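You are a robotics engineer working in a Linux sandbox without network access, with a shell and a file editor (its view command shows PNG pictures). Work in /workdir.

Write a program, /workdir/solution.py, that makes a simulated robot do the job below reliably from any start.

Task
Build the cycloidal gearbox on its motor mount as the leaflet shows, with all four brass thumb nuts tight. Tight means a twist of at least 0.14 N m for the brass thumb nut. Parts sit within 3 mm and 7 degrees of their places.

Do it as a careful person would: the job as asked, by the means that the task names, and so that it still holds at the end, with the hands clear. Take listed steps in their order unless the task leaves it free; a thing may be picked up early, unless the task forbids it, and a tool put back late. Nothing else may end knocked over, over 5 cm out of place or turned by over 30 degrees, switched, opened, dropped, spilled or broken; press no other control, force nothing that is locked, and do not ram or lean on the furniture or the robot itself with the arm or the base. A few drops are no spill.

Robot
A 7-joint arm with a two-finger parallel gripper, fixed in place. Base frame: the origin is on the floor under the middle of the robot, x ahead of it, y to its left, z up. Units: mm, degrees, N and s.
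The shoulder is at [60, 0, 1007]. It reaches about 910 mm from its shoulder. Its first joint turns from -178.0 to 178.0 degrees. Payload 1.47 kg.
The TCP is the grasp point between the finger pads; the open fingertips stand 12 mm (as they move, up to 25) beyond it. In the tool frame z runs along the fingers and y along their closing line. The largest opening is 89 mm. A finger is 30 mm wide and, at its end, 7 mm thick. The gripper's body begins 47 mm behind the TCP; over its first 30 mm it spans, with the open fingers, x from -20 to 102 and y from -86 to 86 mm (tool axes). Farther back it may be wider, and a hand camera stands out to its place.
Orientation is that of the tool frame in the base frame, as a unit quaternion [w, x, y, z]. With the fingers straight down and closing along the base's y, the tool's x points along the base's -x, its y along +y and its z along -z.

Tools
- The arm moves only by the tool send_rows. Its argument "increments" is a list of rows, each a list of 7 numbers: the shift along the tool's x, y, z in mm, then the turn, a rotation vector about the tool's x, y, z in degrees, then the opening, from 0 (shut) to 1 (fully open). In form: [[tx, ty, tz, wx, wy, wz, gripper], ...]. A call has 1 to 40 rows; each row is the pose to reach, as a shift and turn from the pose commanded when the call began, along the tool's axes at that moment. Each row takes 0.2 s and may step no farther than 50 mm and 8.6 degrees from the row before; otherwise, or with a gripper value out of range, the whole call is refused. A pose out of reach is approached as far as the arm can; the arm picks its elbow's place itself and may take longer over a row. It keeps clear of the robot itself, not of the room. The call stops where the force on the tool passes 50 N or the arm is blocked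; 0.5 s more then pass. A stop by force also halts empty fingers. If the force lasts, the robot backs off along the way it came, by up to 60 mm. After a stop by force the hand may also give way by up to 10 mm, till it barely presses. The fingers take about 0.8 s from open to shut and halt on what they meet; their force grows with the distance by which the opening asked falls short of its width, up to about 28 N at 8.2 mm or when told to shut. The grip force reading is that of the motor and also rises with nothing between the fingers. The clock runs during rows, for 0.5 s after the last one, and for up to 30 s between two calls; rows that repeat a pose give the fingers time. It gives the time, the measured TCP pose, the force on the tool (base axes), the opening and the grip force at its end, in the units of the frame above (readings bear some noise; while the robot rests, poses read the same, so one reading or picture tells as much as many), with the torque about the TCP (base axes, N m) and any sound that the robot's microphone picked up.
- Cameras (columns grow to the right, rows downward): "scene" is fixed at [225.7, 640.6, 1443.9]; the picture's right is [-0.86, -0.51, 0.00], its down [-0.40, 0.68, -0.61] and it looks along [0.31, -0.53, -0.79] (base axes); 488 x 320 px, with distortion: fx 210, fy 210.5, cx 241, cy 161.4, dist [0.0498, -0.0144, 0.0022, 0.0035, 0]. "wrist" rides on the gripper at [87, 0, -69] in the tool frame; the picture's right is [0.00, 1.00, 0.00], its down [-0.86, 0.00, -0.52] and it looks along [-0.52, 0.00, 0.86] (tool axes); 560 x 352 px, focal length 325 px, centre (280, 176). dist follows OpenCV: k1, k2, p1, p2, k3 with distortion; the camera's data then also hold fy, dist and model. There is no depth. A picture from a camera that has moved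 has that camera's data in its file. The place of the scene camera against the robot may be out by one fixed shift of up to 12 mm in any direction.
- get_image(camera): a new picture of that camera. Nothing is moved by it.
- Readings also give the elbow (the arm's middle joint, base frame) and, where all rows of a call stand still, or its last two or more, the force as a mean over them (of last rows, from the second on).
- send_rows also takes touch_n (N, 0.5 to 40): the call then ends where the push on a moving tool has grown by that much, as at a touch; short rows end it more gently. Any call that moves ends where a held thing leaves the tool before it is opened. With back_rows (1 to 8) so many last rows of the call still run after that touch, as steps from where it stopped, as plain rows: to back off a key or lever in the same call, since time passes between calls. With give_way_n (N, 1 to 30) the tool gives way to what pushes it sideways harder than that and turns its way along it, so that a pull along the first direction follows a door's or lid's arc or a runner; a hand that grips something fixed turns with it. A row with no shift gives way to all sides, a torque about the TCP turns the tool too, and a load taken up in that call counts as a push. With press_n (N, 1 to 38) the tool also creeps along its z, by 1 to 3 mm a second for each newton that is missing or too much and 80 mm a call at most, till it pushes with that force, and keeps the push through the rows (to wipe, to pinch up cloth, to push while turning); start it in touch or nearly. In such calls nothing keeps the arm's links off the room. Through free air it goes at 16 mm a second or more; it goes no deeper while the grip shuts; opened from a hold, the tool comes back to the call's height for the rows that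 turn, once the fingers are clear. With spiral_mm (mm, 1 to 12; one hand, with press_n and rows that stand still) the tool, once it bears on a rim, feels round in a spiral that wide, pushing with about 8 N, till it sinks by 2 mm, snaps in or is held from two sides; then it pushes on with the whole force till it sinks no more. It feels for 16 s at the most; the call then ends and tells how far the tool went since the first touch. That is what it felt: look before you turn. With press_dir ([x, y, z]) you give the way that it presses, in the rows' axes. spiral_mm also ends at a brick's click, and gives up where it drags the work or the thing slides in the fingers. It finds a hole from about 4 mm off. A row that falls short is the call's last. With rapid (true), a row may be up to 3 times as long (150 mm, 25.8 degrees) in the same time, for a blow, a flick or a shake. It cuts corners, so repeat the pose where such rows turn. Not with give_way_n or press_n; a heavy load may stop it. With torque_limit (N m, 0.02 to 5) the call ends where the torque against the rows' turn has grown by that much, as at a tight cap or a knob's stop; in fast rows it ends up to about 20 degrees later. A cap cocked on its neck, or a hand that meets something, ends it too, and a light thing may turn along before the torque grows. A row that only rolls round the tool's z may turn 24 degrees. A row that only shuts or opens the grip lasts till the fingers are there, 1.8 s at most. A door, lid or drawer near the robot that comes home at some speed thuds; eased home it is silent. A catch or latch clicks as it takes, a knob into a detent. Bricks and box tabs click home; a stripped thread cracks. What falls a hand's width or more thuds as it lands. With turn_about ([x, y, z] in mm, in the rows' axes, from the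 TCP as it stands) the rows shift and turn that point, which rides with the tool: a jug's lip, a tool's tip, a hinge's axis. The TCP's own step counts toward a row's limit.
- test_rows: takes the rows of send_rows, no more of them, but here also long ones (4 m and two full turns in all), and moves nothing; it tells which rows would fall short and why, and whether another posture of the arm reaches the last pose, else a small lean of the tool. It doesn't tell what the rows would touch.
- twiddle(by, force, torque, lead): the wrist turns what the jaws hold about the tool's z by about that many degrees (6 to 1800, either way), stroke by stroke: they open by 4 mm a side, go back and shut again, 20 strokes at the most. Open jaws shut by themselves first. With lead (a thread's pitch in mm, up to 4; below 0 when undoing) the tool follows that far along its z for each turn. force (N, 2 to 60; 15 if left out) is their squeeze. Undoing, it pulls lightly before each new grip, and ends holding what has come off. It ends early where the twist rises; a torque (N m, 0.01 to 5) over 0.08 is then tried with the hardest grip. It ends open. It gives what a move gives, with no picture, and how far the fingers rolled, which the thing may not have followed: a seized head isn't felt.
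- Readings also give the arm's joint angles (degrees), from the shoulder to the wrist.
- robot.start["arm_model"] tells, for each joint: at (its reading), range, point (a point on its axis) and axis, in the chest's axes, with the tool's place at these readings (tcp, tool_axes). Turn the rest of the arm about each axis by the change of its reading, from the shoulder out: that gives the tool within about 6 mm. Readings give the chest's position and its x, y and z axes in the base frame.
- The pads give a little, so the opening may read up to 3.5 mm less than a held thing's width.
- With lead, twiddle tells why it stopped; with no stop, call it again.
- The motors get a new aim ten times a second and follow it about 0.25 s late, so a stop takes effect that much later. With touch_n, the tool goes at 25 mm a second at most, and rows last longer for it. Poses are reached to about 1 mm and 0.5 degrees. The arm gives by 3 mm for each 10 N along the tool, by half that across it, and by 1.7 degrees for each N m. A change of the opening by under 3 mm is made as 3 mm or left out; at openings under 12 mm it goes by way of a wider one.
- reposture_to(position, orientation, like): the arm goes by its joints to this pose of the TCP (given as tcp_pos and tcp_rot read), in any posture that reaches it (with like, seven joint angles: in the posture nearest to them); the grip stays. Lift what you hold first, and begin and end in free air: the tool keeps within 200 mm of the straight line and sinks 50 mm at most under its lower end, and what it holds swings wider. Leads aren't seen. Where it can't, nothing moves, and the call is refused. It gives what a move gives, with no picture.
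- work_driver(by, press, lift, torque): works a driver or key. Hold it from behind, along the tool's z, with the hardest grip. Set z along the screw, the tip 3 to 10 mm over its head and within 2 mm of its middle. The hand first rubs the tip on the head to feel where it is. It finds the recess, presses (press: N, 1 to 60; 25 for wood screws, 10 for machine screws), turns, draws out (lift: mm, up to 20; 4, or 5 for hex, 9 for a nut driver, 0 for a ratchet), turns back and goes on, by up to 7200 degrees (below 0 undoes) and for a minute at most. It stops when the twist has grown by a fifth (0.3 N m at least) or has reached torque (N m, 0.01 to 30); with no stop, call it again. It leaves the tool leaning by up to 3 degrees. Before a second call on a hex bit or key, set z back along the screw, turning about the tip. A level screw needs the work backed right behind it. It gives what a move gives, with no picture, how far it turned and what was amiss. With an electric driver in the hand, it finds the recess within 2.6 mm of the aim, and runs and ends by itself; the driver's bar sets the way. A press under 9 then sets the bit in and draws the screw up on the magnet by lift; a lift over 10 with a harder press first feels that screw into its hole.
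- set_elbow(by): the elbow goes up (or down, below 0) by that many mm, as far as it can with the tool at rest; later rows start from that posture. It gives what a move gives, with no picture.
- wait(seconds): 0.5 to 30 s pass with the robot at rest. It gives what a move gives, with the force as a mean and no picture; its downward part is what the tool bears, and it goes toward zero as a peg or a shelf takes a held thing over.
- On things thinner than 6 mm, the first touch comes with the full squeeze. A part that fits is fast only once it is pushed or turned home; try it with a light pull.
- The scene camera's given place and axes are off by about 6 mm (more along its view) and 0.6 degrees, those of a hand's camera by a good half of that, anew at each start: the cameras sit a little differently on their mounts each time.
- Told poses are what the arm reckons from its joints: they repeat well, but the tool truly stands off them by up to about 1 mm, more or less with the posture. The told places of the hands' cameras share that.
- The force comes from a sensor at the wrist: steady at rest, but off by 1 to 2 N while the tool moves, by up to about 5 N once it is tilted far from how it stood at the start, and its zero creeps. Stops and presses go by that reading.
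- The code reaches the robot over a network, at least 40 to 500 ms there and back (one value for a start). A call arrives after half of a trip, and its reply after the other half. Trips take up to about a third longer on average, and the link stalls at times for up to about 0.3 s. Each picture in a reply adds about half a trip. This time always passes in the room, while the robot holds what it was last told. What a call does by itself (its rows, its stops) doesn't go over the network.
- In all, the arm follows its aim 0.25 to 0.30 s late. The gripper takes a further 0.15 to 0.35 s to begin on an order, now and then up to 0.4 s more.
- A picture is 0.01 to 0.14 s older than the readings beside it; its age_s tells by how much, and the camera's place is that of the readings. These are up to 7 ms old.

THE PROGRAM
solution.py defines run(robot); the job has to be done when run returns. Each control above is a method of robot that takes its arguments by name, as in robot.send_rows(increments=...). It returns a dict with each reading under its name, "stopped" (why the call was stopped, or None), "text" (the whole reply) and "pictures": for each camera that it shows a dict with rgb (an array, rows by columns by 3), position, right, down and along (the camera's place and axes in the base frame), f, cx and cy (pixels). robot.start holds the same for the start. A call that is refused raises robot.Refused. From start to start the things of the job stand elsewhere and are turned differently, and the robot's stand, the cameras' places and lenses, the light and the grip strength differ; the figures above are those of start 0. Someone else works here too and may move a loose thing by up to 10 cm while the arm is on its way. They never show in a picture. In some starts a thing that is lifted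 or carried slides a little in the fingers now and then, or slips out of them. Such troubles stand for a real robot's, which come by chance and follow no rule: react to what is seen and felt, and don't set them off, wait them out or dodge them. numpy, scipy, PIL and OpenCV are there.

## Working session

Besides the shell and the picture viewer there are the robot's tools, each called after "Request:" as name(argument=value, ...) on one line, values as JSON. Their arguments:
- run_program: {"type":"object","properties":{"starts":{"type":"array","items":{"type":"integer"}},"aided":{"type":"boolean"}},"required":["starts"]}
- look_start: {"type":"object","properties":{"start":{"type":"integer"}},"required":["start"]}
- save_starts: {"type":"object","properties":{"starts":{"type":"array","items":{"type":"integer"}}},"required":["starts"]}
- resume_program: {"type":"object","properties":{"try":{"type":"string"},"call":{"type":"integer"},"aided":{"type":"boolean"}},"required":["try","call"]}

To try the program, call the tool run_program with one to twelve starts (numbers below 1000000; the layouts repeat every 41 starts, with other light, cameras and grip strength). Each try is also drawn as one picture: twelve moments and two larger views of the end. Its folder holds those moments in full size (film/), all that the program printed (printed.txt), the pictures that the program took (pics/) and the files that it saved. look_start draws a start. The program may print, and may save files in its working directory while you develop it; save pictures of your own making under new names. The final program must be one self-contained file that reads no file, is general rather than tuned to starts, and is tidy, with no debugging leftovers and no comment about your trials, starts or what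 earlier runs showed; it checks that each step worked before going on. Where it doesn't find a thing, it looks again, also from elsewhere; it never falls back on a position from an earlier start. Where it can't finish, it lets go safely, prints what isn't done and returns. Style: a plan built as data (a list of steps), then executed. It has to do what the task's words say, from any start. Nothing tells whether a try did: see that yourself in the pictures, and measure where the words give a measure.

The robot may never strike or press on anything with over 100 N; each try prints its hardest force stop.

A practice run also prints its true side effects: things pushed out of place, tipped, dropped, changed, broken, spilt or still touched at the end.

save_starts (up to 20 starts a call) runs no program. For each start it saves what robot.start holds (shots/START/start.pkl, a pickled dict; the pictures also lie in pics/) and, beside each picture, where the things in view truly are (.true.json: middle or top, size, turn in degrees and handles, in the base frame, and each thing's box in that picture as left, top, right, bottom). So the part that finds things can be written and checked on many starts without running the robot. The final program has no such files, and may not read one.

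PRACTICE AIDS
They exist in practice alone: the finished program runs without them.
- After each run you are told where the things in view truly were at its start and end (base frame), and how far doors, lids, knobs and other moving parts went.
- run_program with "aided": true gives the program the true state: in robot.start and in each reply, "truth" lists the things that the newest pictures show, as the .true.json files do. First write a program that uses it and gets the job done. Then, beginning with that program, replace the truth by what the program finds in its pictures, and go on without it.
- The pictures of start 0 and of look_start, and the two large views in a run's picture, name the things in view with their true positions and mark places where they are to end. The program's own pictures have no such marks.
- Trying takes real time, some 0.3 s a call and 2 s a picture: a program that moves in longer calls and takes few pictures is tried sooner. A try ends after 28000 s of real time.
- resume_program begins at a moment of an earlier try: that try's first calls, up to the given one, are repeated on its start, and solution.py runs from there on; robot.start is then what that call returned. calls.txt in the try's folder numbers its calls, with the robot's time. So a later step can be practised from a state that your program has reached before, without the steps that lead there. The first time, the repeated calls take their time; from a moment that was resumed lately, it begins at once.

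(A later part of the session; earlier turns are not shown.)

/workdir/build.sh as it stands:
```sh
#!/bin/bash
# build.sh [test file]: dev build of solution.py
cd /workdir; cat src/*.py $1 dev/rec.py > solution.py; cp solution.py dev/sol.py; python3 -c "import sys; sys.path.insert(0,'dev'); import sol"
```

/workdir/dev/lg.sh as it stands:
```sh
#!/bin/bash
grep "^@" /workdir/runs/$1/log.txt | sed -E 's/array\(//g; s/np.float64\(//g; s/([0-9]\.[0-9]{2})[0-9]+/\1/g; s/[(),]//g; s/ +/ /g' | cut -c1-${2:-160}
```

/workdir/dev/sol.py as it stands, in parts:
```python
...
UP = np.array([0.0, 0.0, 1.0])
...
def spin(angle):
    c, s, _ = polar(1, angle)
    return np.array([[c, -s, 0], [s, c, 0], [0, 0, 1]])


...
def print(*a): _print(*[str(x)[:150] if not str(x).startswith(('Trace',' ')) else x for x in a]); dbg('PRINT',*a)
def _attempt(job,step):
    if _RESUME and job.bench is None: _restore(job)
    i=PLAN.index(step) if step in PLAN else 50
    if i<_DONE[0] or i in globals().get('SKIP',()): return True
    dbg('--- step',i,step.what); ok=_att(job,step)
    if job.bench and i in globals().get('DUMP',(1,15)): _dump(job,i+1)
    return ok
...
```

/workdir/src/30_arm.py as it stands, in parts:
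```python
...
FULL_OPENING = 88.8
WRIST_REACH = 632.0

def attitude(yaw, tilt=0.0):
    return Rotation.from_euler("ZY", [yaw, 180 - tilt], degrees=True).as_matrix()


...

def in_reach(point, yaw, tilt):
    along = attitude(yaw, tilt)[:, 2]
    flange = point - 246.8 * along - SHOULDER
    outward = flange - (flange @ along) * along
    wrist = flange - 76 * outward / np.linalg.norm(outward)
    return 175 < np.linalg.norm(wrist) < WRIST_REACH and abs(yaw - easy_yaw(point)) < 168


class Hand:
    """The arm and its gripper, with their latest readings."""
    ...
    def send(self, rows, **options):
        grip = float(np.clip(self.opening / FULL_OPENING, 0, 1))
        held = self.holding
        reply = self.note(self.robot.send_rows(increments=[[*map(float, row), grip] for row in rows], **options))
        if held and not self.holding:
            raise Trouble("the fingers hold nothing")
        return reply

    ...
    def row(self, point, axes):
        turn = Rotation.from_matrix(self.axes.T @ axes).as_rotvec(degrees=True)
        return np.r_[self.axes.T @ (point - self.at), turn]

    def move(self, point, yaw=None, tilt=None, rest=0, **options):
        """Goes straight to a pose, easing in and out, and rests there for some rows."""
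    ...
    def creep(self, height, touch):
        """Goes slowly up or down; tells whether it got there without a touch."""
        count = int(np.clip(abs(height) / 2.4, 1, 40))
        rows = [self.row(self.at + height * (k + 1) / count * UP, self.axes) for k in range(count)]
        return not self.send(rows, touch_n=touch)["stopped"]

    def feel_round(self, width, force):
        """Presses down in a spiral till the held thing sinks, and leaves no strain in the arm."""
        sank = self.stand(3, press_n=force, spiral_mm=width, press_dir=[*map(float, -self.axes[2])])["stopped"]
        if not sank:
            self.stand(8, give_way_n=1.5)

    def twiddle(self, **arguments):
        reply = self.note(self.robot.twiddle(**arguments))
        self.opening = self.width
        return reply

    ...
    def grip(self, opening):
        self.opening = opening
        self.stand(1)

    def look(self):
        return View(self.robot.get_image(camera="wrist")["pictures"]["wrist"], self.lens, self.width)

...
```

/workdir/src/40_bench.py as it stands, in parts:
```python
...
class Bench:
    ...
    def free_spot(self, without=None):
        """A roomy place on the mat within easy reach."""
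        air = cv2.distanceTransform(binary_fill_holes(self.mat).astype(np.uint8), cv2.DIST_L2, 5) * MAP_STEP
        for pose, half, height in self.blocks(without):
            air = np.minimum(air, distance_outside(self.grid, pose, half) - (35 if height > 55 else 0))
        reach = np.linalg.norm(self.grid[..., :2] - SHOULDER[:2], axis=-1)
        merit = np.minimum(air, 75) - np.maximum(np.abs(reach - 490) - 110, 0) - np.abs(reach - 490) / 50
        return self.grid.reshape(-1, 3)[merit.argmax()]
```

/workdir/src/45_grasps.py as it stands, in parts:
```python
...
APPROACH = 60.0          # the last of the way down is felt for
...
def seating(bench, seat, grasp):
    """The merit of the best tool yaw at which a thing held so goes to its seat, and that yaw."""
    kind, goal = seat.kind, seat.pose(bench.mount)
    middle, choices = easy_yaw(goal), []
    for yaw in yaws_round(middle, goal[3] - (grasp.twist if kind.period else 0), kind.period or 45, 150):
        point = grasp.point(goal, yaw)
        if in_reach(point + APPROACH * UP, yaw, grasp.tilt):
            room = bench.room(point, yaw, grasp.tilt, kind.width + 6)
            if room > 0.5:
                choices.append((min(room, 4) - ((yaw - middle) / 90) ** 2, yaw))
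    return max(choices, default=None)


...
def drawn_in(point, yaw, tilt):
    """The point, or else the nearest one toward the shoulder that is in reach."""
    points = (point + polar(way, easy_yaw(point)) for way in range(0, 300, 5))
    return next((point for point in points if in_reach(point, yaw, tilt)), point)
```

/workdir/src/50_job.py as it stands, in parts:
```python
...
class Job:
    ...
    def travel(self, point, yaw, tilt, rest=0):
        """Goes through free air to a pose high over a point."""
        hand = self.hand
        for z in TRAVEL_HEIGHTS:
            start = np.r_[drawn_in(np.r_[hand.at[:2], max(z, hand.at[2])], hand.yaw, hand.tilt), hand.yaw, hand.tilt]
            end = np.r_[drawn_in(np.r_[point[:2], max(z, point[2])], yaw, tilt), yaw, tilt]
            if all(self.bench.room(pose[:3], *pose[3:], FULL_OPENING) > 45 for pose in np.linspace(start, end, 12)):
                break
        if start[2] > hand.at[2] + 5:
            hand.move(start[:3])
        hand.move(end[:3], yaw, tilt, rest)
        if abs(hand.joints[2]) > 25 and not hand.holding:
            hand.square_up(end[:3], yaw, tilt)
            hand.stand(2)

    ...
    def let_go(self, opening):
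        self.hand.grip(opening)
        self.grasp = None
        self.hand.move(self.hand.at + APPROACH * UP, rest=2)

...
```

```bash
cd /workdir && python3 - <<'E'
def sub(p,*pairs):
    p='/workdir/src/'+p; s=open(p).read()
    for a,b in zip(pairs[::2],pairs[1::2]):
        assert a in s,a
        s=s.replace(a,b)
    open(p,'w').write(s)
open('/workdir/dev/ed.py','w').write('''def sub(p,*pairs):
    p='/workdir/src/'+p; s=open(p).read()
    for a,b in zip(pairs[::2],pairs[1::2]):
        assert a in s,a
        s=s.replace(a,b)
    open(p,'w').write(s)
def cut(p,a,b,new):
    p='/workdir/src/'+p; s=open(p).read(); i=s.index(a); j=s.index(b,i) if b else len(s)
    open(p,'w').write(s[:i]+new+s[j:])
''')
sub('30_arm.py',"WRIST_REACH = 632.0","WRIST_REACH = 646.0","def in_reach(point, yaw, tilt):","def in_reach(point, yaw, tilt, spare=6.0):",
    "return 175 < np.linalg.norm(wrist) < WRIST_REACH and","return 130 < np.linalg.norm(wrist) < WRIST_REACH - spare and")
sub('45_grasps.py',"if in_reach(point + APPROACH * UP, yaw, grasp.tilt):","if in_reach(point + 20 * UP, yaw, grasp.tilt, spare=0):")
sub('40_bench.py',"np.maximum(np.abs(reach - 490) - 110, 0) - np.abs(reach - 490) / 50","np.maximum(np.abs(reach - 495) - 70, 0) - np.abs(reach - 495) / 50")
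sub('50_job.py',"""        self.hand.grip(opening)
        self.grasp = None
        self.hand.move(self.hand.at + APPROACH * UP, rest=2)""","""        hand = self.hand
        hand.grip(opening)
        self.grasp = None
        hand.move(drawn_in(hand.at + APPROACH * UP, hand.yaw, hand.tilt), rest=2)""")
E
echo "SKIP=(18,19,20,21)" > /tmp/r.py; ./build.sh /tmp/r.py
```

```text
(no output)
```

Request:
run_program(starts=[26,5,12], aided=true)

```text
start 26: the program ran to its end; ended at 537 s after 254 calls; force stops 0; side effects: none; picture: runs/018_start26/film.png
truly, at the start (base frame, mm): red cam middle [600.0, 383.0, 744.0], turned -173.0 degrees; bronze bush middle [445.0, 172.0, 744.0], turned -139.0 degrees; orange lobed disc middle [546.0, 235.0, 744.0], turned -102.0 degrees; blue cam middle [420.0, 343.0, 744.0], turned 71.0 degrees; bronze bush middle [458.0, 86.0, 744.0], turned -180.0 degrees; teal lobed disc middle [371.0, 144.0, 744.0], turned -7.0 degrees; dark output flange middle [369.0, 571.0, 766.0], turned -53.0 degrees; square gearbox cover middle [225.0, 334.0, 752.0], turned 47.0 degrees; brass thumb nut middle [183.0, 494.0, 747.0], turned 168.0 degrees; brass thumb nut middle [388.0, 504.0, 747.0], turned -98.0 degrees; brass thumb nut middle [255.0, 479.0, 747.0], turned 67.0 degrees; brass thumb nut middle [477.0, 347.0, 747.0], turned -25.0 degrees; gearbox leaflet middle [628.0, 553.0, 873.0], turned -42.0 degrees; black relay middle [693.0, 134.0, 757.0], turned 47.0 degrees
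truly, at the end (base frame, mm): bronze bush middle [343.0, 416.0, 815.0], turned -105.0 degrees; orange lobed disc middle [345.0, 415.0, 806.0], turned -98.0 degrees; blue cam middle [343.0, 416.0, 815.0], turned -45.0 degrees; teal lobed disc middle [342.0, 416.0, 815.0], turned 35.0 degrees; steel ring pin middle [472.0, 260.0, 763.0], turned -57.0 degrees; steel ring pin middle [515.0, 191.0, 763.0], turned -67.0 degrees; dark output flange middle [369.0, 571.0, 766.0], turned -53.0 degrees; square gearbox cover middle [225.0, 334.0, 752.0], turned 47.0 degrees; brass thumb nut middle [183.0, 494.0, 747.0], turned 168.0 degrees; brass thumb nut middle [388.0, 504.0, 747.0], turned -98.0 degrees; brass thumb nut middle [255.0, 479.0, 747.0], turned 67.0 degrees; brass thumb nut middle [477.0, 347.0, 747.0], turned -25.0 degrees; black relay middle [693.0, 134.0, 757.0], turned 47.0 degrees; purple stepper driver middle [742.0, 198.0, 751.0], turned -41.0 degrees; gearbox leaflet middle [628.0, 553.0, 873.0], turned -42.0 degrees; black relay middle [746.0, 81.0, 757.0], turned -51.0 degrees
fit ring pin 2: the arm did not get to [376. 420. 905. 269.   0.]: out of reach
fit ring pin 2: the arm did not get to [376. 416. 887. 270.   0.]: out of reach
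fit ring pin 2: the arm did not get to [378. 417. 950. 270.  -0.]: out of reach
fit ring pin 2: the arm did not get to [376. 416. 884. 270.   0.]: out of reach
fit ring pin 2: the arm did not get to [378. 418. 950. 270.  -0.]: out of reach
fit ring pin 2: the arm did not get to [376. 416. 886. 270.   0.]: out of reach
fit ring pin 2: the arm did not get to [378. 418. 950. 270.  -0.]: out of reach
Not done: fit ring pin 2; fit ring pin 3; fit ring pin 4; fit ring pin 5; fit ring pin 6; fit ring pin 7; fit ring pin 8; fit output flange; fit cover; screw on
real s 603 cpu 38

start 5: the program ran to its end; ended at 781 s after 424 calls; force stops 0; side effects: none; picture: runs/018_start5/film.png
truly, at the start (base frame, mm): red cam middle [579.0, 436.0, 744.0], turned -163.0 degrees; bronze bush middle [696.0, 311.0, 744.0], turned -67.0 degrees; orange lobed disc middle [569.0, 331.0, 744.0], turned -112.0 degrees; blue cam middle [714.0, 431.0, 744.0], turned 108.0 degrees; bronze bush middle [715.0, 494.0, 744.0], turned -6.0 degrees; teal lobed disc middle [776.0, 335.0, 744.0], turned 62.0 degrees; steel ring pin middle [250.0, 632.0, 768.0], turned -34.0 degrees; steel ring pin middle [275.0, 615.0, 768.0], turned -34.0 degrees; steel ring pin middle [300.0, 598.0, 768.0], turned -34.0 degrees; steel ring pin middle [324.0, 581.0, 768.0], turned -34.0 degrees; steel ring pin middle [268.0, 658.0, 768.0], turned -34.0 degrees; steel ring pin middle [293.0, 641.0, 768.0], turned -34.0 degrees; steel ring pin middle [318.0, 624.0, 768.0], turned -34.0 degrees; steel ring pin middle [342.0, 607.0, 768.0], turned -34.0 degrees; dark output flange middle [522.0, 608.0, 766.0], turned -73.0 degrees; square gearbox cover middle [328.0, 428.0, 752.0],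 turned -74.0 degrees
truly, at the end (base frame, mm): steel ring pin middle [486.0, 454.0, 813.0], turned -20.0 degrees; steel ring pin middle [463.0, 463.0, 813.0], turned -66.0 degrees; steel ring pin middle [454.0, 486.0, 813.0], turned -10.0 degrees; steel ring pin middle [463.0, 509.0, 813.0], turned -54.0 degrees; steel ring pin middle [486.0, 518.0, 813.0], turned -20.0 degrees; steel ring pin middle [509.0, 509.0, 813.0], turned -52.0 degrees; steel ring pin middle [518.0, 486.0, 813.0], turned -10.0 degrees; steel ring pin middle [508.0, 463.0, 813.0], turned -54.0 degrees; dark output flange middle [486.0, 486.0, 830.0], turned -102.0 degrees; square gearbox cover middle [486.0, 486.0, 840.0], turned -135.0 degrees; brass thumb nut middle [467.0, 335.0, 747.0], turned -24.0 degrees; brass thumb nut middle [206.0, 581.0, 747.0], turned 35.0 degrees; brass thumb nut middle [207.0, 515.0, 747.0], turned -81.0 degrees; brass thumb nut middle [615.0, 392.0, 747.0], turned -160.0 degrees; wooden pin block middle [298.0, 619.0, 750.0], turned -34.0 degrees; gearbox leaflet middle [630.0, 769.0, 873.0], turned -42.0 degrees
fit blue cam: the fingers hold nothing
The gearbox is built and its four thumb nuts are tight.
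real s 755 cpu 43

start 12: the program ran to its end; ended at 719 s after 350 calls; force stops 0; side effects: none; picture: runs/018_start12/film.png
truly, at the start (base frame, mm): red cam middle [645.0, -218.0, 744.0], turned -6.0 degrees; bronze bush middle [440.0, -419.0, 744.0], turned -48.0 degrees; orange lobed disc middle [286.0, -88.0, 744.0], turned -165.0 degrees; bronze bush middle [307.0, -410.0, 744.0], turned -154.0 degrees; teal lobed disc middle [299.0, -336.0, 744.0], turned 62.0 degrees; steel ring pin middle [556.0, 69.0, 768.0], turned -85.0 degrees; steel ring pin middle [559.0, 39.0, 768.0], turned -85.0 degrees; steel ring pin middle [561.0, 9.0, 768.0], turned -85.0 degrees; steel ring pin middle [564.0, -21.0, 768.0], turned -85.0 degrees; steel ring pin middle [588.0, 72.0, 768.0], turned -85.0 degrees; steel ring pin middle [591.0, 42.0, 768.0], turned -85.0 degrees; steel ring pin middle [593.0, 12.0, 768.0], turned -85.0 degrees; steel ring pin middle [596.0, -18.0, 768.0], turned -85.0 degrees; dark output flange middle [320.0, -189.0, 766.0], turned -126.0 degrees; square gearbox cover middle [403.0, 58.0, 752.0], turned -117.0 degrees; brass thumb nut middle [408.0, 179.0, 747.0], turned -87.0 degrees
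truly, at the end (base frame, mm): orange lobed disc middle [488.0, -151.0, 806.0], turned -139.0 degrees; teal lobed disc middle [489.0, -149.0, 815.0], turned 138.0 degrees; steel ring pin middle [425.0, -328.0, 763.0], turned -134.0 degrees; steel ring pin middle [455.0, -150.0, 813.0], turned -89.0 degrees; steel ring pin middle [487.0, -182.0, 813.0], turned -125.0 degrees; dark output flange middle [320.0, -189.0, 766.0], turned -126.0 degrees; square gearbox cover middle [403.0, 58.0, 752.0], turned -117.0 degrees; brass thumb nut middle [353.0, -92.0, 747.0], turned 46.0 degrees; black relay middle [535.0, -595.0, 757.0], turned 2.0 degrees; purple stepper driver middle [615.0, -585.0, 751.0], turned -86.0 degrees; purple stepper driver middle [615.0, -643.0, 751.0], turned 95.0 degrees; wooden pin block middle [576.0, 25.0, 750.0], turned -85.0 degrees; gearbox leaflet middle [776.0, -80.0, 873.0], turned -92.0 degrees; purple stepper driver middle [615.0, -701.0, 751.0], turned -180.0 degrees
fit ring pin 7: the arm did not get to [ 456. -150.  906.  179.    0.]: out of reach
fit ring pin 7: the ring pin stays 45 mm over its seat
fit ring pin 7: the arm did not get to [ 456. -156.  950.  180.   -1.]: out of reach
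fit ring pin 7: the arm did not get to [ 457. -150.  884.  180.    0.]: out of reach
fit ring pin 7: the arm did not get to [ 459. -151.  950.  180.   -0.]: out of reach
fit ring pin 7: the ring pin stays 45 mm over its seat
fit ring pin 7: the arm did not get to [ 459. -146.  950.  180.   -1.]: out of reach
Not done: fit ring pin 7; fit ring pin 8; fit output flange; fit cover; screw on thumb nut 1; screw on thumb nut 2; screw on thumb nut 3; screw on thumb nut 4
real s 752 cpu 42
```

```bash
cd /workdir && for r in 018_start26 018_start12; do n=$(grep -n PRINT runs/$r/log.txt | head -1 | cut -d: -f1); sed -n "$((n-9)),$((n+1))p" runs/$r/log.txt | cut -c1-170; done; for r in 26 5 12; do echo == $r; dev/lg.sh 018_start$r | awk '/PRINT.*pin/{exit} {print}' | grep -v "===\|search\|pins\| A " | sed -E 's/^@[0-9]+ //; s/take \[[^]]*\]//; s/room.*//; s/ 0 True//; s/ tilt 0//' | tr '\n' ' ' | sed 's/--- step/\n/g' | cut -c1-420; done
```

```text
@185 in hand 0.34 [ 3.2 -0.   0. ] 0
   #186 send t388.0 [376.2, 416.5, 886.1] F[0.0, -0.3, -0.6] Mz0.0 w8.0 j3=0.4 j7=-37.1  
   #187 send t391.8 [376.4, 417.4, 856.2] F[0.0, 0.2, 0.1] Mz-0.01 w8.0 j3=0.8 j7=-37.0 {'touch_n': 10} row 16: TOUCH
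@187 offer [0.08 1.52 8.5 ]
   #188 send t409.8 [377.5, 420.4, 844.7] F[-10.9, -4.1, 10.6] Mz-0.04 w8.0 j3=2.3 j7=-35.9 {'press_n': 10, 'spiral_mm': 5, 'press_dir': [-0.0, -0.0, 1.0000000000000002]}
   #189 send t412.1 [377.5, 420.4, 844.7] F[-11.3, -4.1, 10.4] Mz-0.07 w8.0 j3=2.3 j7=-35.8 {'give_way_n': 1.5} 
@189 felt round [ 0.44  4.28 -2.99]
   #190 send t414.2 [375.9, 419.8, 844.8] F[-2.4, -0.4, 0.3] Mz-0.01 w13.2 j3=2.4 j7=-35.8  
   #191 send t416.2 [383.2, 419.0, 900.3] F[-0.3, -0.2, 0.1] Mz0.0 w13.7 j3=2.5 j7=-35.6  
@191 PRINT fit ring pin 2: the arm did not get to [376. 420. 905. 269.   0.]: out of reach
   #192 send t417.9 [383.0, 419.1, 949.6] F[-0.2, -0.2, -0.1] Mz0.0 w88.8 j3=3.0 j7=-36.1  
@273 in hand 0.41 [ 3.2  -0.41  0.  ] 0
   #274 send t529.3 [456.3, -150.1, 886.2] F[-0.2, 0.2, -0.5] Mz0.01 w8.0 j3=-8.2 j7=-19.8  
   #275 send t533.1 [457.2, -150.7, 856.3] F[-0.4, 0.2, -0.4] Mz0.0 w8.0 j3=-8.3 j7=-20.2 {'touch_n': 10} row 15: TOUCH
@275 offer [ 1.17 -0.71  8.3 ]
   #276 send t550.8 [456.9, -150.6, 845.2] F[-9.0, 3.8, 11.9] Mz0.02 w8.0 j3=-8.4 j7=-19.9 {'press_n': 10, 'spiral_mm': 5, 'press_dir': [0.0019919641446453965, -0.0080018
   #277 send t553.1 [456.9, -150.6, 845.2] F[-9.0, 3.7, 11.8] Mz0.02 w8.0 j3=-8.4 j7=-19.9 {'give_way_n': 1.5} 
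@277 felt round [ 0.64 -0.16 -2.8 ]
   #278 send t555.2 [456.4, -150.5, 845.7] F[-0.7, 0.5, 0.0] Mz0.0 w13.6 j3=-8.4 j7=-19.9  
   #279 send t557.1 [459.0, -151.1, 901.1] F[-0.4, 0.2, -0.3] Mz0.0 w13.6 j3=-8.4 j7=-18.8  
@279 PRINT fit ring pin 7: the arm did not get to [ 456. -150.  906.  179.    0.]: out of reach
   #280 send t558.8 [459.1, -151.6, 950.4] F[-0.3, 0.0, -0.3] Mz0.0 w88.8 j3=-8.4 j7=-18.9  
== 26

 0 find the motor mount lens [ 2.68 3.21 1.38 0.4 -0.1 0.06 0.86 0.03] mount [344.32 415.77 739.98 314.9 ] 0.31 
 1 find the parts 
 2 fit red cam  roll -54.83  in hand 0.51 [-0.49 0.28 0. ] -6.0 offer [ 0.14 0.13 22.1 ] offer [-0.29 -0.42 -0.7 ] confirm [0.61 [0. 0.]] 6.44 
 3 fit bronze bush 1  roll -2.37  in hand 0.5 [-0.57 -0. 0. ] 0 offer [-0.16 0.13 0.2 ] confirm [0.62 [-0.5 0.5]] 0.0 
 4 fit orange disc  roll 13.33  in hand 0.74 [-0.8 0.6 0. ] 0.18 offer [ 0.43 -0.02 8.3 ] felt round [-1.02 1.88 -1.69] confirm [0.88 [-1. 0.5]] -0.2 
 5 fit blue cam  roll -111.72  in hand 0.23 [-1.16 0.51 0. ] -9.0 offer [ 0.03 0.3 13.4 ] offer [-0.17 -0.23 13.1 ] offer [ 0.35 -0.16 12.6 ] offer [ 0.38 -0.29 12.1 ] felt round [ 0.15 -0.62 -1.19] confirm [0.64 [1. 0.]] 0.85 
 6 fit bronze bush 2  roll -4.17  in hand 0.45 [-0.28 -0.28 0. ] 0 offer [0.38 0.34 0. ] confirm [0.64 [0.5 0.5]] 0.0 
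 7 fit teal disc  roll -18.62  in hand 0.7 [-0.02 -1.29 0. ] -0.12 offer [-0.02 -0.24 -0.1 ] confirm [0.89 [-0.5 0.5]] 0.16 
 8 fit ring pin 1  roll 3.84  in hand 0.35 [ 2.26 -0.57 0. ] 0 offer [0.21 0.12 0.9 ] confirm [0.64 [0. 1.]] 0.0 
 9 fit ring pin 2  roll 1.04  in hand 0.34 [ 3.2 -0. 0. ] 0 offer [0.08 1.52 8.5 ] felt round [ 0.44 4.28 -2.99] 
== 5

 0 find the motor mount lens [-0.61 0.63 4.34 -0.06 -0.12 -0.1 -0.06 -0.44] mount [486.94 486.04 740.78 314.83] 0.67 
 1 find the parts 
 2 fit red cam  roll -61.63  in hand 0.6 [-1.23 0.31 0. ] 0.0 offer [-0.13 0.87 21.5 ] offer [-0.27 0.75 20.3 ] offer [-0.24 0.64 21.2 ] offer [-0.28 0.58 21. ] felt round [-0.48 0.72 -2.6 ] confirm [0.65 [0. 0.5]] 4.53 
 3 fit bronze bush 1  roll 4.03  in hand 0.53 [-0.57 0. 0. ] 0 offer [-0.16 0.44 0.3 ] confirm [0.64 [0. 0.]] 0.0 
 4 fit orange disc  roll -3.37  in hand 0.71 [-0.22 0.71 0. ] -0.15 offer [0.15 0.38 8.6 ] felt round [-0.87 0.26 -2.21] confirm [0.85 [-0.5 -0.5]] 0.21 
 5 fit blue cam  roll 4.51 tilt -20 0 False  PRINT fit blue cam: the fingers hold nothing  roll 3.13 tilt -15 0 False  set down [494.6 250.59 739.99 80.14] roll 0.0 -15  roll 73.35  in hand 0.26 [-2.51 0.29 0. ] 6.0 offer [ 0.46 -0.1 12.5 ] offer [ 0.13 -0.17 12.5 ] offer [ 0.44 -0.63 12.1 ] offer [ 0.58 -0.13 12.5 ] felt round [ 0.34 -0.67 5.91] offer [-0.2 -0.67 11.9 ] felt round [-0.25 -0.63 -2.1 ] confirm [0.76 [
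 6 fit bronze bush 2  roll 3.06 tilt -30 0 False  set down [494.72 250.59 740.78 -9.66] roll 0.0 -30  roll 0.02  in hand 0.44 [0. 0.57 0. ] 0 offer [-0.05 -0.07 0.1 ] confirm [0.64 [0.5 0. ]] 0.0 
 7 fit teal disc  roll 11.1 tilt -20 0 False  set down [494.29 250.02 740.77 29.48] roll 0.0 -20  roll -13.1  in hand 0.72 [ 0.47 -0.92 -0. ] 0.25 offer [-0.26 -0.07 0.2 ] confirm [0.9 [-0.5 0.5]] 0.28 
 8 fit ring pin 1  roll 0.44  in hand 0.4 [1.98 0.29 0. ] 0 offer [0.32 0.7 0.1 ] confirm [0.69 [0. 1.]] 0.0 
 9 fit ring pin 2  roll -2.09  in hand 0.38 [-6. 0.04 0. ] 0 offer [-0.47 -0.14 -0.3 ] confirm [0.56 [-0.5 1. ]] 0.0 
 10 fit ring pin 3  roll -4.54  in hand 0.41 [ 2.55 -0.28 0. ] 0 offer [-0.42 0.13 -0.3 ] confirm [0.59 [0. 0.5]] 0.0 
 11 fit ring pin 4  roll 3.05  in hand 0.57 [-5.6 0.4 0. ] 0 offer [-0.52 0.28 -0.2 ] confirm [0.31 [0. 2.5]] -0.0 confirm [0.63 [0. 0.]] -0.0 
 12 fit ring pin 5  roll -0.12  in hand 0.42 [2.55 0.27 0. ] 0 offer [-0.16 0.2 0. ] confirm [0.63 [0. 0.5]] 0.0 
 13 fit ring pin 6  roll -2.73  in hand 0.39 [-5.6 0.45 0. ] 0 offer [-0.26 0.29 -0.1 ] confirm [0.38 [0.5 0.5]] 0.0 confirm [0.63 [0. 0.]] -0.0 
 14 fit ring pin 7  roll 4.66  in hand 0.41 [ 2.83 -0.03 0. ] 0 offer [-0.14 -0.34 -0.1 ] confirm [0.63 [0.5 1. ]] 0.0 
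 15 fit ring pin 8  roll 2.21  in hand 0.46 [4.8 0.37 0. ] 0 offer [-0.01 -0.13 0.1 ] confirm [0.56 [0. 0.5]] 0.0 
 16 fit output flange  roll 4.01 tilt -15 0 False  set down [495.2 250.49 740.76 -20.13] roll 0.0 -15  roll 9.18  in hand 0.21 [-1.59 0.82 0. ] -12.0 offer [ 1.21 0.46 17.7 ] offer [-0.23 1.05 17.4 ] offer [ 1.52 0.75 17.6 ] offer [ 0.91 1.03 17.5 ] offer [0.72 0.54 1. ] confirm [0.39 [0.5 0. ]] -0.0 confirm [0.49 [0. 0.]] -0.43 
 17 fit cover  roll 28.49  in hand 0.46 [ 0.17 -0.1 0. ] -0.05 offer [0.41 0.2 0.1 ] confirm [0.58 [0. 0.5]] 0.07 PRINT The gearbox is built and its four thumb nuts are tight. 
== 12

 0 find the motor mount lens [ 1.1 2.94 4.91 -0.06 -0.57 0.2 0.3 -0.49] mount [ 488.59 -150.45 740.68 270.01] 0.82 
 1 find the parts 
 2 fit red cam  roll -154.74  in hand 0.27 [0.65 0.93 0. ] 9.0 offer [-0.43 -0.16 22.7 ] offer [ 0. -0.25 22.7 ] offer [ 0.21 -0.25 22.8 ] offer [-0.09 -0.54 22.2 ] felt round [-0.02 -0.53 -0.4 ] confirm [0.63 [ 0.5 -0.5]] -8.37 
 3 fit bronze bush 1  roll -2.16  in hand 0.61 [-0. 0. 0.] 0 offer [ 0.76 -0.1 0.3 ] confirm [0.66 [ 0. -0.5]] -0.0 
 4 fit orange disc  roll -2.23  in hand 0.72 [-0.65 1.23 0. ] 0.11 offer [ 0.48 -0.15 -0.1 ] confirm [0.86 [ 0. -1.]] -0.18 
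 5 fit blue cam  roll -37.2  in hand 0.8 [-3.63 -0.62 0. ] 0.0 offer [-0.29 -0.38 13. ] offer [ 0.5 -0.21 13.4 ] offer [ 0.71 -0.36 12.7 ] offer [-0.77 -0.39 8.6 ] felt round [-0.91 -0.11 -1.5 ] confirm [0.74 [0.5 0.5]] -2.38 
 6 fit bronze bush 2  roll -1.03  in hand 0.6 [-0.4 -0. 0. ] 0 offer [ 0.12 -0.05 0.1 ] confirm [0.65 [-0.5 0. ]] -0.0 
 7 fit teal disc  roll -24.97  in hand 0.73 [-0.39 -1.15 -0. ] -0.1 offer [ 0.32 -0.3 -0.09] confirm [0.89 [0. 0.5]] 0.1 
 8 fit ring pin 1  roll -3.18  in hand 0.74 [-1.42 -0.28 0. ] 0 offer [ 0.01 -0.43 0.2 ] confirm [0.83 [-1. 0.]] -0.0 
 9 fit ring pin 2  roll 3.57  in hand 0.68 [-0.85 -0.28 0. ] 0 offer [ 0.01 -0.5 0.4 ] confirm [0.81 [-0.5 0.5]] 0.0 
 10 fit ring pin 3  roll 0.35  in hand 0.42 [ 4. -0.39 0. ] 0 offer [ 0.7 -0.14 0.3 ] confirm [0.55 [-0.5 0.5]] 0.0 
 11 fit ring pin 4  roll -2.84  in hand 0.76 [-1.41 0.28 0. ] 0 offer [ 0.24 -0.24 -0. ] confirm [0.77 [0. 0.5]] -0.0 
 12 fit ring pin 5  roll -2.82  in hand 0.4 [3.6 0.01 0. ] 0 offer [0.17 0.04 0.3 ] confirm [0.58 [0. 0.]] -0.0 
 13 fit ring pin 6  roll 3.86  in hand 0.74 [-1.7 0. 0. ] 0 offer [-0.78 0.29 0.1 ] confirm [0.82 [-0.5 0.5]] 0.0 
 14 fit ring pin 7  roll 0.36  in hand 0.41 [ 3.2 -0.41 0. ] 0 offer [ 1.17 -0.71 8.3 ] felt round [ 0.64 -0.16 -2.8 ] 
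```

```bash
cd /workdir && awk '/step 5 fit/,/set down/' runs/018_start5/log.txt | cut -c1-150; grep -n "confirm\|in hand\|step 1[67]" runs/018_start5/log.txt | tail -8 | cut -c1-60
```

```text
@98 --- step 5 fit blue cam
   #99 send t207.8 [487.6, 485.0, 950.7] F[-0.3, 0.1, 0.2] Mz0.0 w88.9 j3=14.4 j7=7.9  
   #100 send t210.8 [708.0, 424.6, 949.4] F[-0.1, 0.1, -0.1] Mz-0.01 w88.9 j3=8.0 j7=6.8  
@101 A 0.87 [714.88 430.24 740.78 107.82] 1.0
@101 take [714.88 430.24 740.78 107.82] roll 4.51 tilt -20 0 False room 18.49 30
   #102 send t213.2 [715.8, 431.0, 830.2] F[-0.1, -0.1, -0.1] Mz0.0 w29.9 j3=10.3 j7=-1.7  
   #103 send t216.3 [716.4, 430.8, 770.9] F[-0.2, 0.2, 0.0] Mz-0.01 w29.9 j3=9.4 j7=-1.4 {'touch_n': 4} 
   #104 send t217.8 [716.2, 430.5, 770.2] F[-0.1, 0.1, -0.2] Mz-0.02 w0.0 j3=9.4 j7=-1.4  
@104 PRINT fit blue cam: the fingers hold nothing
   #105 send t220.9 [716.3, 431.0, 831.4] F[-0.1, -0.2, 0.0] Mz0.0 w0.0 j3=10.2 j7=-1.8 {'touch_n': 25} 
   #106 send t222.7 [707.6, 425.4, 949.6] F[-0.4, 0.1, -0.1] Mz-0.02 w88.9 j3=10.5 j7=-2.2  
   #107 send t225.1 [626.5, 371.7, 1040.4] F[0.0, -0.2, -0.2] Mz0.0 w88.9 j3=11.5 j7=4.5  
@108 search [('blue c', 675, 461, 0.88)]
   #109 send t228.7 [661.6, 450.8, 949.5] F[-0.3, 0.1, -0.1] Mz-0.02 w88.9 j3=11.5 j7=-0.1  
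@110 A 0.87 [675.24 461.46 740.78  90.01] 1.0
@110 take [675.24 461.46 740.78  90.01] roll 3.13 tilt -15 0 False room 20.33 30
   #111 send t231.2 [677.6, 463.4, 829.5] F[-0.2, 0.1, 0.2] Mz-0.01 w30.2 j3=10.4 j7=0.1  
   #112 send t234.3 [677.6, 462.8, 770.4] F[-0.2, 0.0, -0.2] Mz-0.01 w30.2 j3=9.6 j7=0.5 {'touch_n': 4} 
   #113 send t235.5 [677.6, 462.7, 770.4] F[-0.1, 0.1, -0.1] Mz-0.01 w15.8 j3=9.6 j7=0.5  
   #114 send t237.0 [677.1, 462.9, 791.0] F[0.0, -0.2, -0.2] Mz0.0 w15.8 j3=10.1 j7=0.3 {'touch_n': 15} 
   #115 send t238.2 [677.3, 462.7, 829.1] F[-0.4, -0.3, -0.3] Mz-0.01 w15.8 j3=10.3 j7=0.1  
   #116 send t240.0 [665.1, 454.2, 950.9] F[-0.2, -0.1, 0.2] Mz-0.01 w15.8 j3=10.8 j7=-0.4  
   #117 send t242.4 [497.3, 250.3, 950.1] F[-0.2, 0.2, -0.2] Mz-0.02 w15.8 j3=10.3 j7=-0.5  
   #118 send t244.3 [497.8, 252.3, 829.1] F[-0.2, -0.1, 0.1] Mz0.0 w15.8 j3=9.5 j7=4.1  
   #119 send t247.0 [496.6, 251.3, 777.9] F[-0.3, 0.2, 0.3] Mz-0.02 w15.8 j3=7.3 j7=5.9 {'touch_n': 4} 
   #120 send t248.7 [496.9, 251.8, 769.6] F[0.0, 0.0, 0.0] Mz0.0 w15.8 j3=6.7 j7=6.4 {'touch_n': 1.5} row 5: TOUCH
@120 set down [494.6  250.59 739.99  80.14] roll 0.0 -15
418:@359 confirm [(0.56, array([0. , 0.5]))] 0.0
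420:@359 --- step 16 fit output flange
450:@386 in hand 0.21 [-1.59  0.82  0.  ] -12.0
472:@403 confirm [(0.39, array([0.5, 0. ]))] -0.0
475:@406 confirm [(0.49, array([0., 0.]))] -0.43
476:@406 --- step 17 fit cover
490:@419 in hand 0.46 [ 0.17 -0.1   0.  ] -0.05
496:@424 confirm [(0.58, array([0. , 0.5]))] 0.07
```

```bash
cd /workdir && python3 - <<'E'
import sys; sys.path.insert(0,'/workdir/dev')
from ed import *
cut('30_arm.py','    def feel_round','    def twiddle','''    def press(self, force, turns=(0, 0, 0), **options):
        """Presses down, turning the tool row by row, and then takes the strain out of the arm."""
        unloaded = self.force
        rows = [self.row(self.at, spin(turn) @ self.axes) for turn in turns]
        stopped = self.send(rows, press_n=force, press_dir=[*map(float, -self.axes[2])], **options)["stopped"]
        for _ in range(5):
            load = self.force - unloaded
            if np.linalg.norm(load) < 2:
                break
            self.send([np.r_[load @ self.axes * max(0.3, 1.2 / np.linalg.norm(load)), 0, 0, 0]] * 2)
        return stopped

''')
E
cat > dev/t_probe.py <<'E'

RESUME=('018_start26',43)
def run(robot):
    h=Hand(robot); h.opening=0
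    z0=h.at[2]; yaw=h.yaw+6
    c=np.r_[345.6,414.47,z0+3]+attitude(yaw)@[-1.0,-0.6,0]
    h.move(c+3*UP,yaw,0,rest=4)
    def probe(dx,dy,dyaw,F,turns,**o):
        h.move(c+attitude(yaw)@[dx,dy,0],yaw+dyaw,0,rest=3)
        h.creep(-10,4); z1=h.at[2]-z0
        a=attitude(yaw).T@(h.at+h.axes@[0,0,27.6]-c); y0=h.yaw-yaw; n=_R.n
        h.press(F,turns,**o); b=attitude(yaw).T@(h.at+h.axes@[0,0,27.6]-c); n=_R.n-n
        s=f"{np.round(a[:2],1)} {y0:.0f} z{z1:.1f} -> {np.round(b[:2],1)} {h.yaw-yaw:.1f} z{h.at[2]-z0:.1f} lean{np.round(np.degrees(h.axes[:2,2]),1)} n{n}"
        t=np.r_[h.at[:2],z0+7]; h.move(t,rest=3); print(s,np.round(h.at-t,1))
    W=3*np.sin(np.arange(1,17)*np.pi/4)
    for turns in (W*0,W):
        for a in [(0,0,0),(1.2,0,0),(-1.2,0,0),(0,1.2,0),(0,-2,0),(2,0,0),(1,0,4)]: probe(*a,10,turns,give_way_n=1.5)
    h.look()
E
./build.sh dev/t_probe.py
```

```text
(no output)
```

Request:
resume_program(try="010_start26", call=54)

```text
start 26: the program ran to its end; ended at 291 s after 101 calls; force stops 0; side effects: gb cam0 is still touched; picture: runs/019_start26/film.png
truly, at the start (base frame, mm): red cam middle [600.0, 383.0, 744.0], turned -173.0 degrees; bronze bush middle [445.0, 172.0, 744.0], turned -139.0 degrees; orange lobed disc middle [546.0, 235.0, 744.0], turned -102.0 degrees; blue cam middle [420.0, 343.0, 744.0], turned 71.0 degrees; bronze bush middle [458.0, 86.0, 744.0], turned -180.0 degrees; teal lobed disc middle [371.0, 144.0, 744.0], turned -7.0 degrees; dark output flange middle [369.0, 571.0, 766.0], turned -53.0 degrees; square gearbox cover middle [225.0, 334.0, 752.0], turned 47.0 degrees; brass thumb nut middle [183.0, 494.0, 747.0], turned 168.0 degrees; brass thumb nut middle [388.0, 504.0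, 747.0], turned -98.0 degrees; brass thumb nut middle [255.0, 479.0, 747.0], turned 67.0 degrees; brass thumb nut middle [477.0, 347.0, 747.0], turned -25.0 degrees; gearbox leaflet middle [628.0, 553.0, 873.0], turned -42.0 degrees; black relay middle [693.0, 134.0, 757.0], turned 47.0 degrees
truly, at the end (base frame, mm): red cam middle [345.0, 416.0, 838.0], turned -45.0 degrees; orange lobed disc middle [546.0, 235.0, 744.0], turned -102.0 degrees; blue cam middle [420.0, 343.0, 744.0], turned 71.0 degrees; dark output flange middle [369.0, 571.0, 766.0], turned -53.0 degrees; square gearbox cover middle [225.0, 334.0, 752.0], turned 47.0 degrees; brass thumb nut middle [183.0, 494.0, 747.0], turned 168.0 degrees; brass thumb nut middle [388.0, 504.0, 747.0], turned -98.0 degrees; brass thumb nut middle [255.0, 479.0, 747.0], turned 67.0 degrees; brass thumb nut middle [477.0, 347.0, 747.0], turned -25.0 degrees; wooden pin block middle [232.0, 616.0, 750.0], turned -16.0 degrees; gearbox leaflet middle [628.0, 553.0, 873.0], turned -42.0 degrees
[-0.1  0.1] 0 z-1.6 -> [-0.1 -0. ] 0.2 z-24.5 lean[-0.3  0. ] n3 [-0.4 -0.3  0. ]
[1.2 0.1] 0 z-0.9 -> [-0.   0.1] 0.0 z-19.8 lean[-0.   0.3] n3 [ 0.2  0.4 -0.3]
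[-0.5  0. ] 0 z-6.4 -> [-0.4 -0.1] 0.0 z-24.7 lean[0. 0.] n4 [ 0.1 -1.7 -0.7]
[0.  1.2] 0 z-0.3 -> [-0.5  0.3] 0.0 z-1.8 lean[-0.3 -0.2] n4 [ 0.   0.2 -0.8]
[ 0.4 -1.6] 0 z-0.4 -> [-0.6 -1.1] 0.0 z-1.2 lean[0.1 0.1] n4 [-0.6  0.5 -0.9]
[2.2 0.4] 0 z-0.7 -> [ 1.4 -0.2] 0.0 z-0.6 lean[0. 0.] n5 [ 0.   0.3 -0.7]
[1.4 0.2] 4 z-0.6 -> [ 0.5 -0.2] 3.8 z-1.3 lean[-0.1 -0.3] n5 [-0.1  0.6  0. ]
[0.1 0.4] 0 z-1.3 -> [-1.  0.] -0.2 z-21.7 lean[ 0.1 -0.1] n2 [-0.5  0.7  0.3]
[1.1 0.5] 0 z-1.0 -> [-0.6 -0.2] 0.3 z-2.9 lean[-0.2 -0.3] n4 [0.1 0.8 0.7]
[-0.8 -0.1] -0 z-6.5 -> [-0.9 -0.2] 0.0 z-25.6 lean[ 0.1 -0.1] n5 [-0.2 -1.7 -0.5]
[0.8 1.6] -0 z-1.4 -> [-0.7  0.7] -0.1 z-1.4 lean[-0.3  0. ] n5 [-0.2  0.7 -0.7]
[-0.  -1.5] 0 z-1.5 -> [-0.6 -2.6] 0.3 z-1.6 lean[ 0.4 -0. ] n5 [0.5 0.3 0.1]
[2.6 0.4] 0 z-1.9 -> [ 2.5 -0.3] -0.2 z-1.8 lean[-0.1 -0.3] n4 [-0.2 -0.3 -1.8]
[1.5 0.9] 4 z-1.9 -> [ 1.5 -0.2] 4.2 z-1.7 lean[-0.2  0.3] n4 [ 0.2 -0.4 -1.3]
real s 125 cpu 0
```

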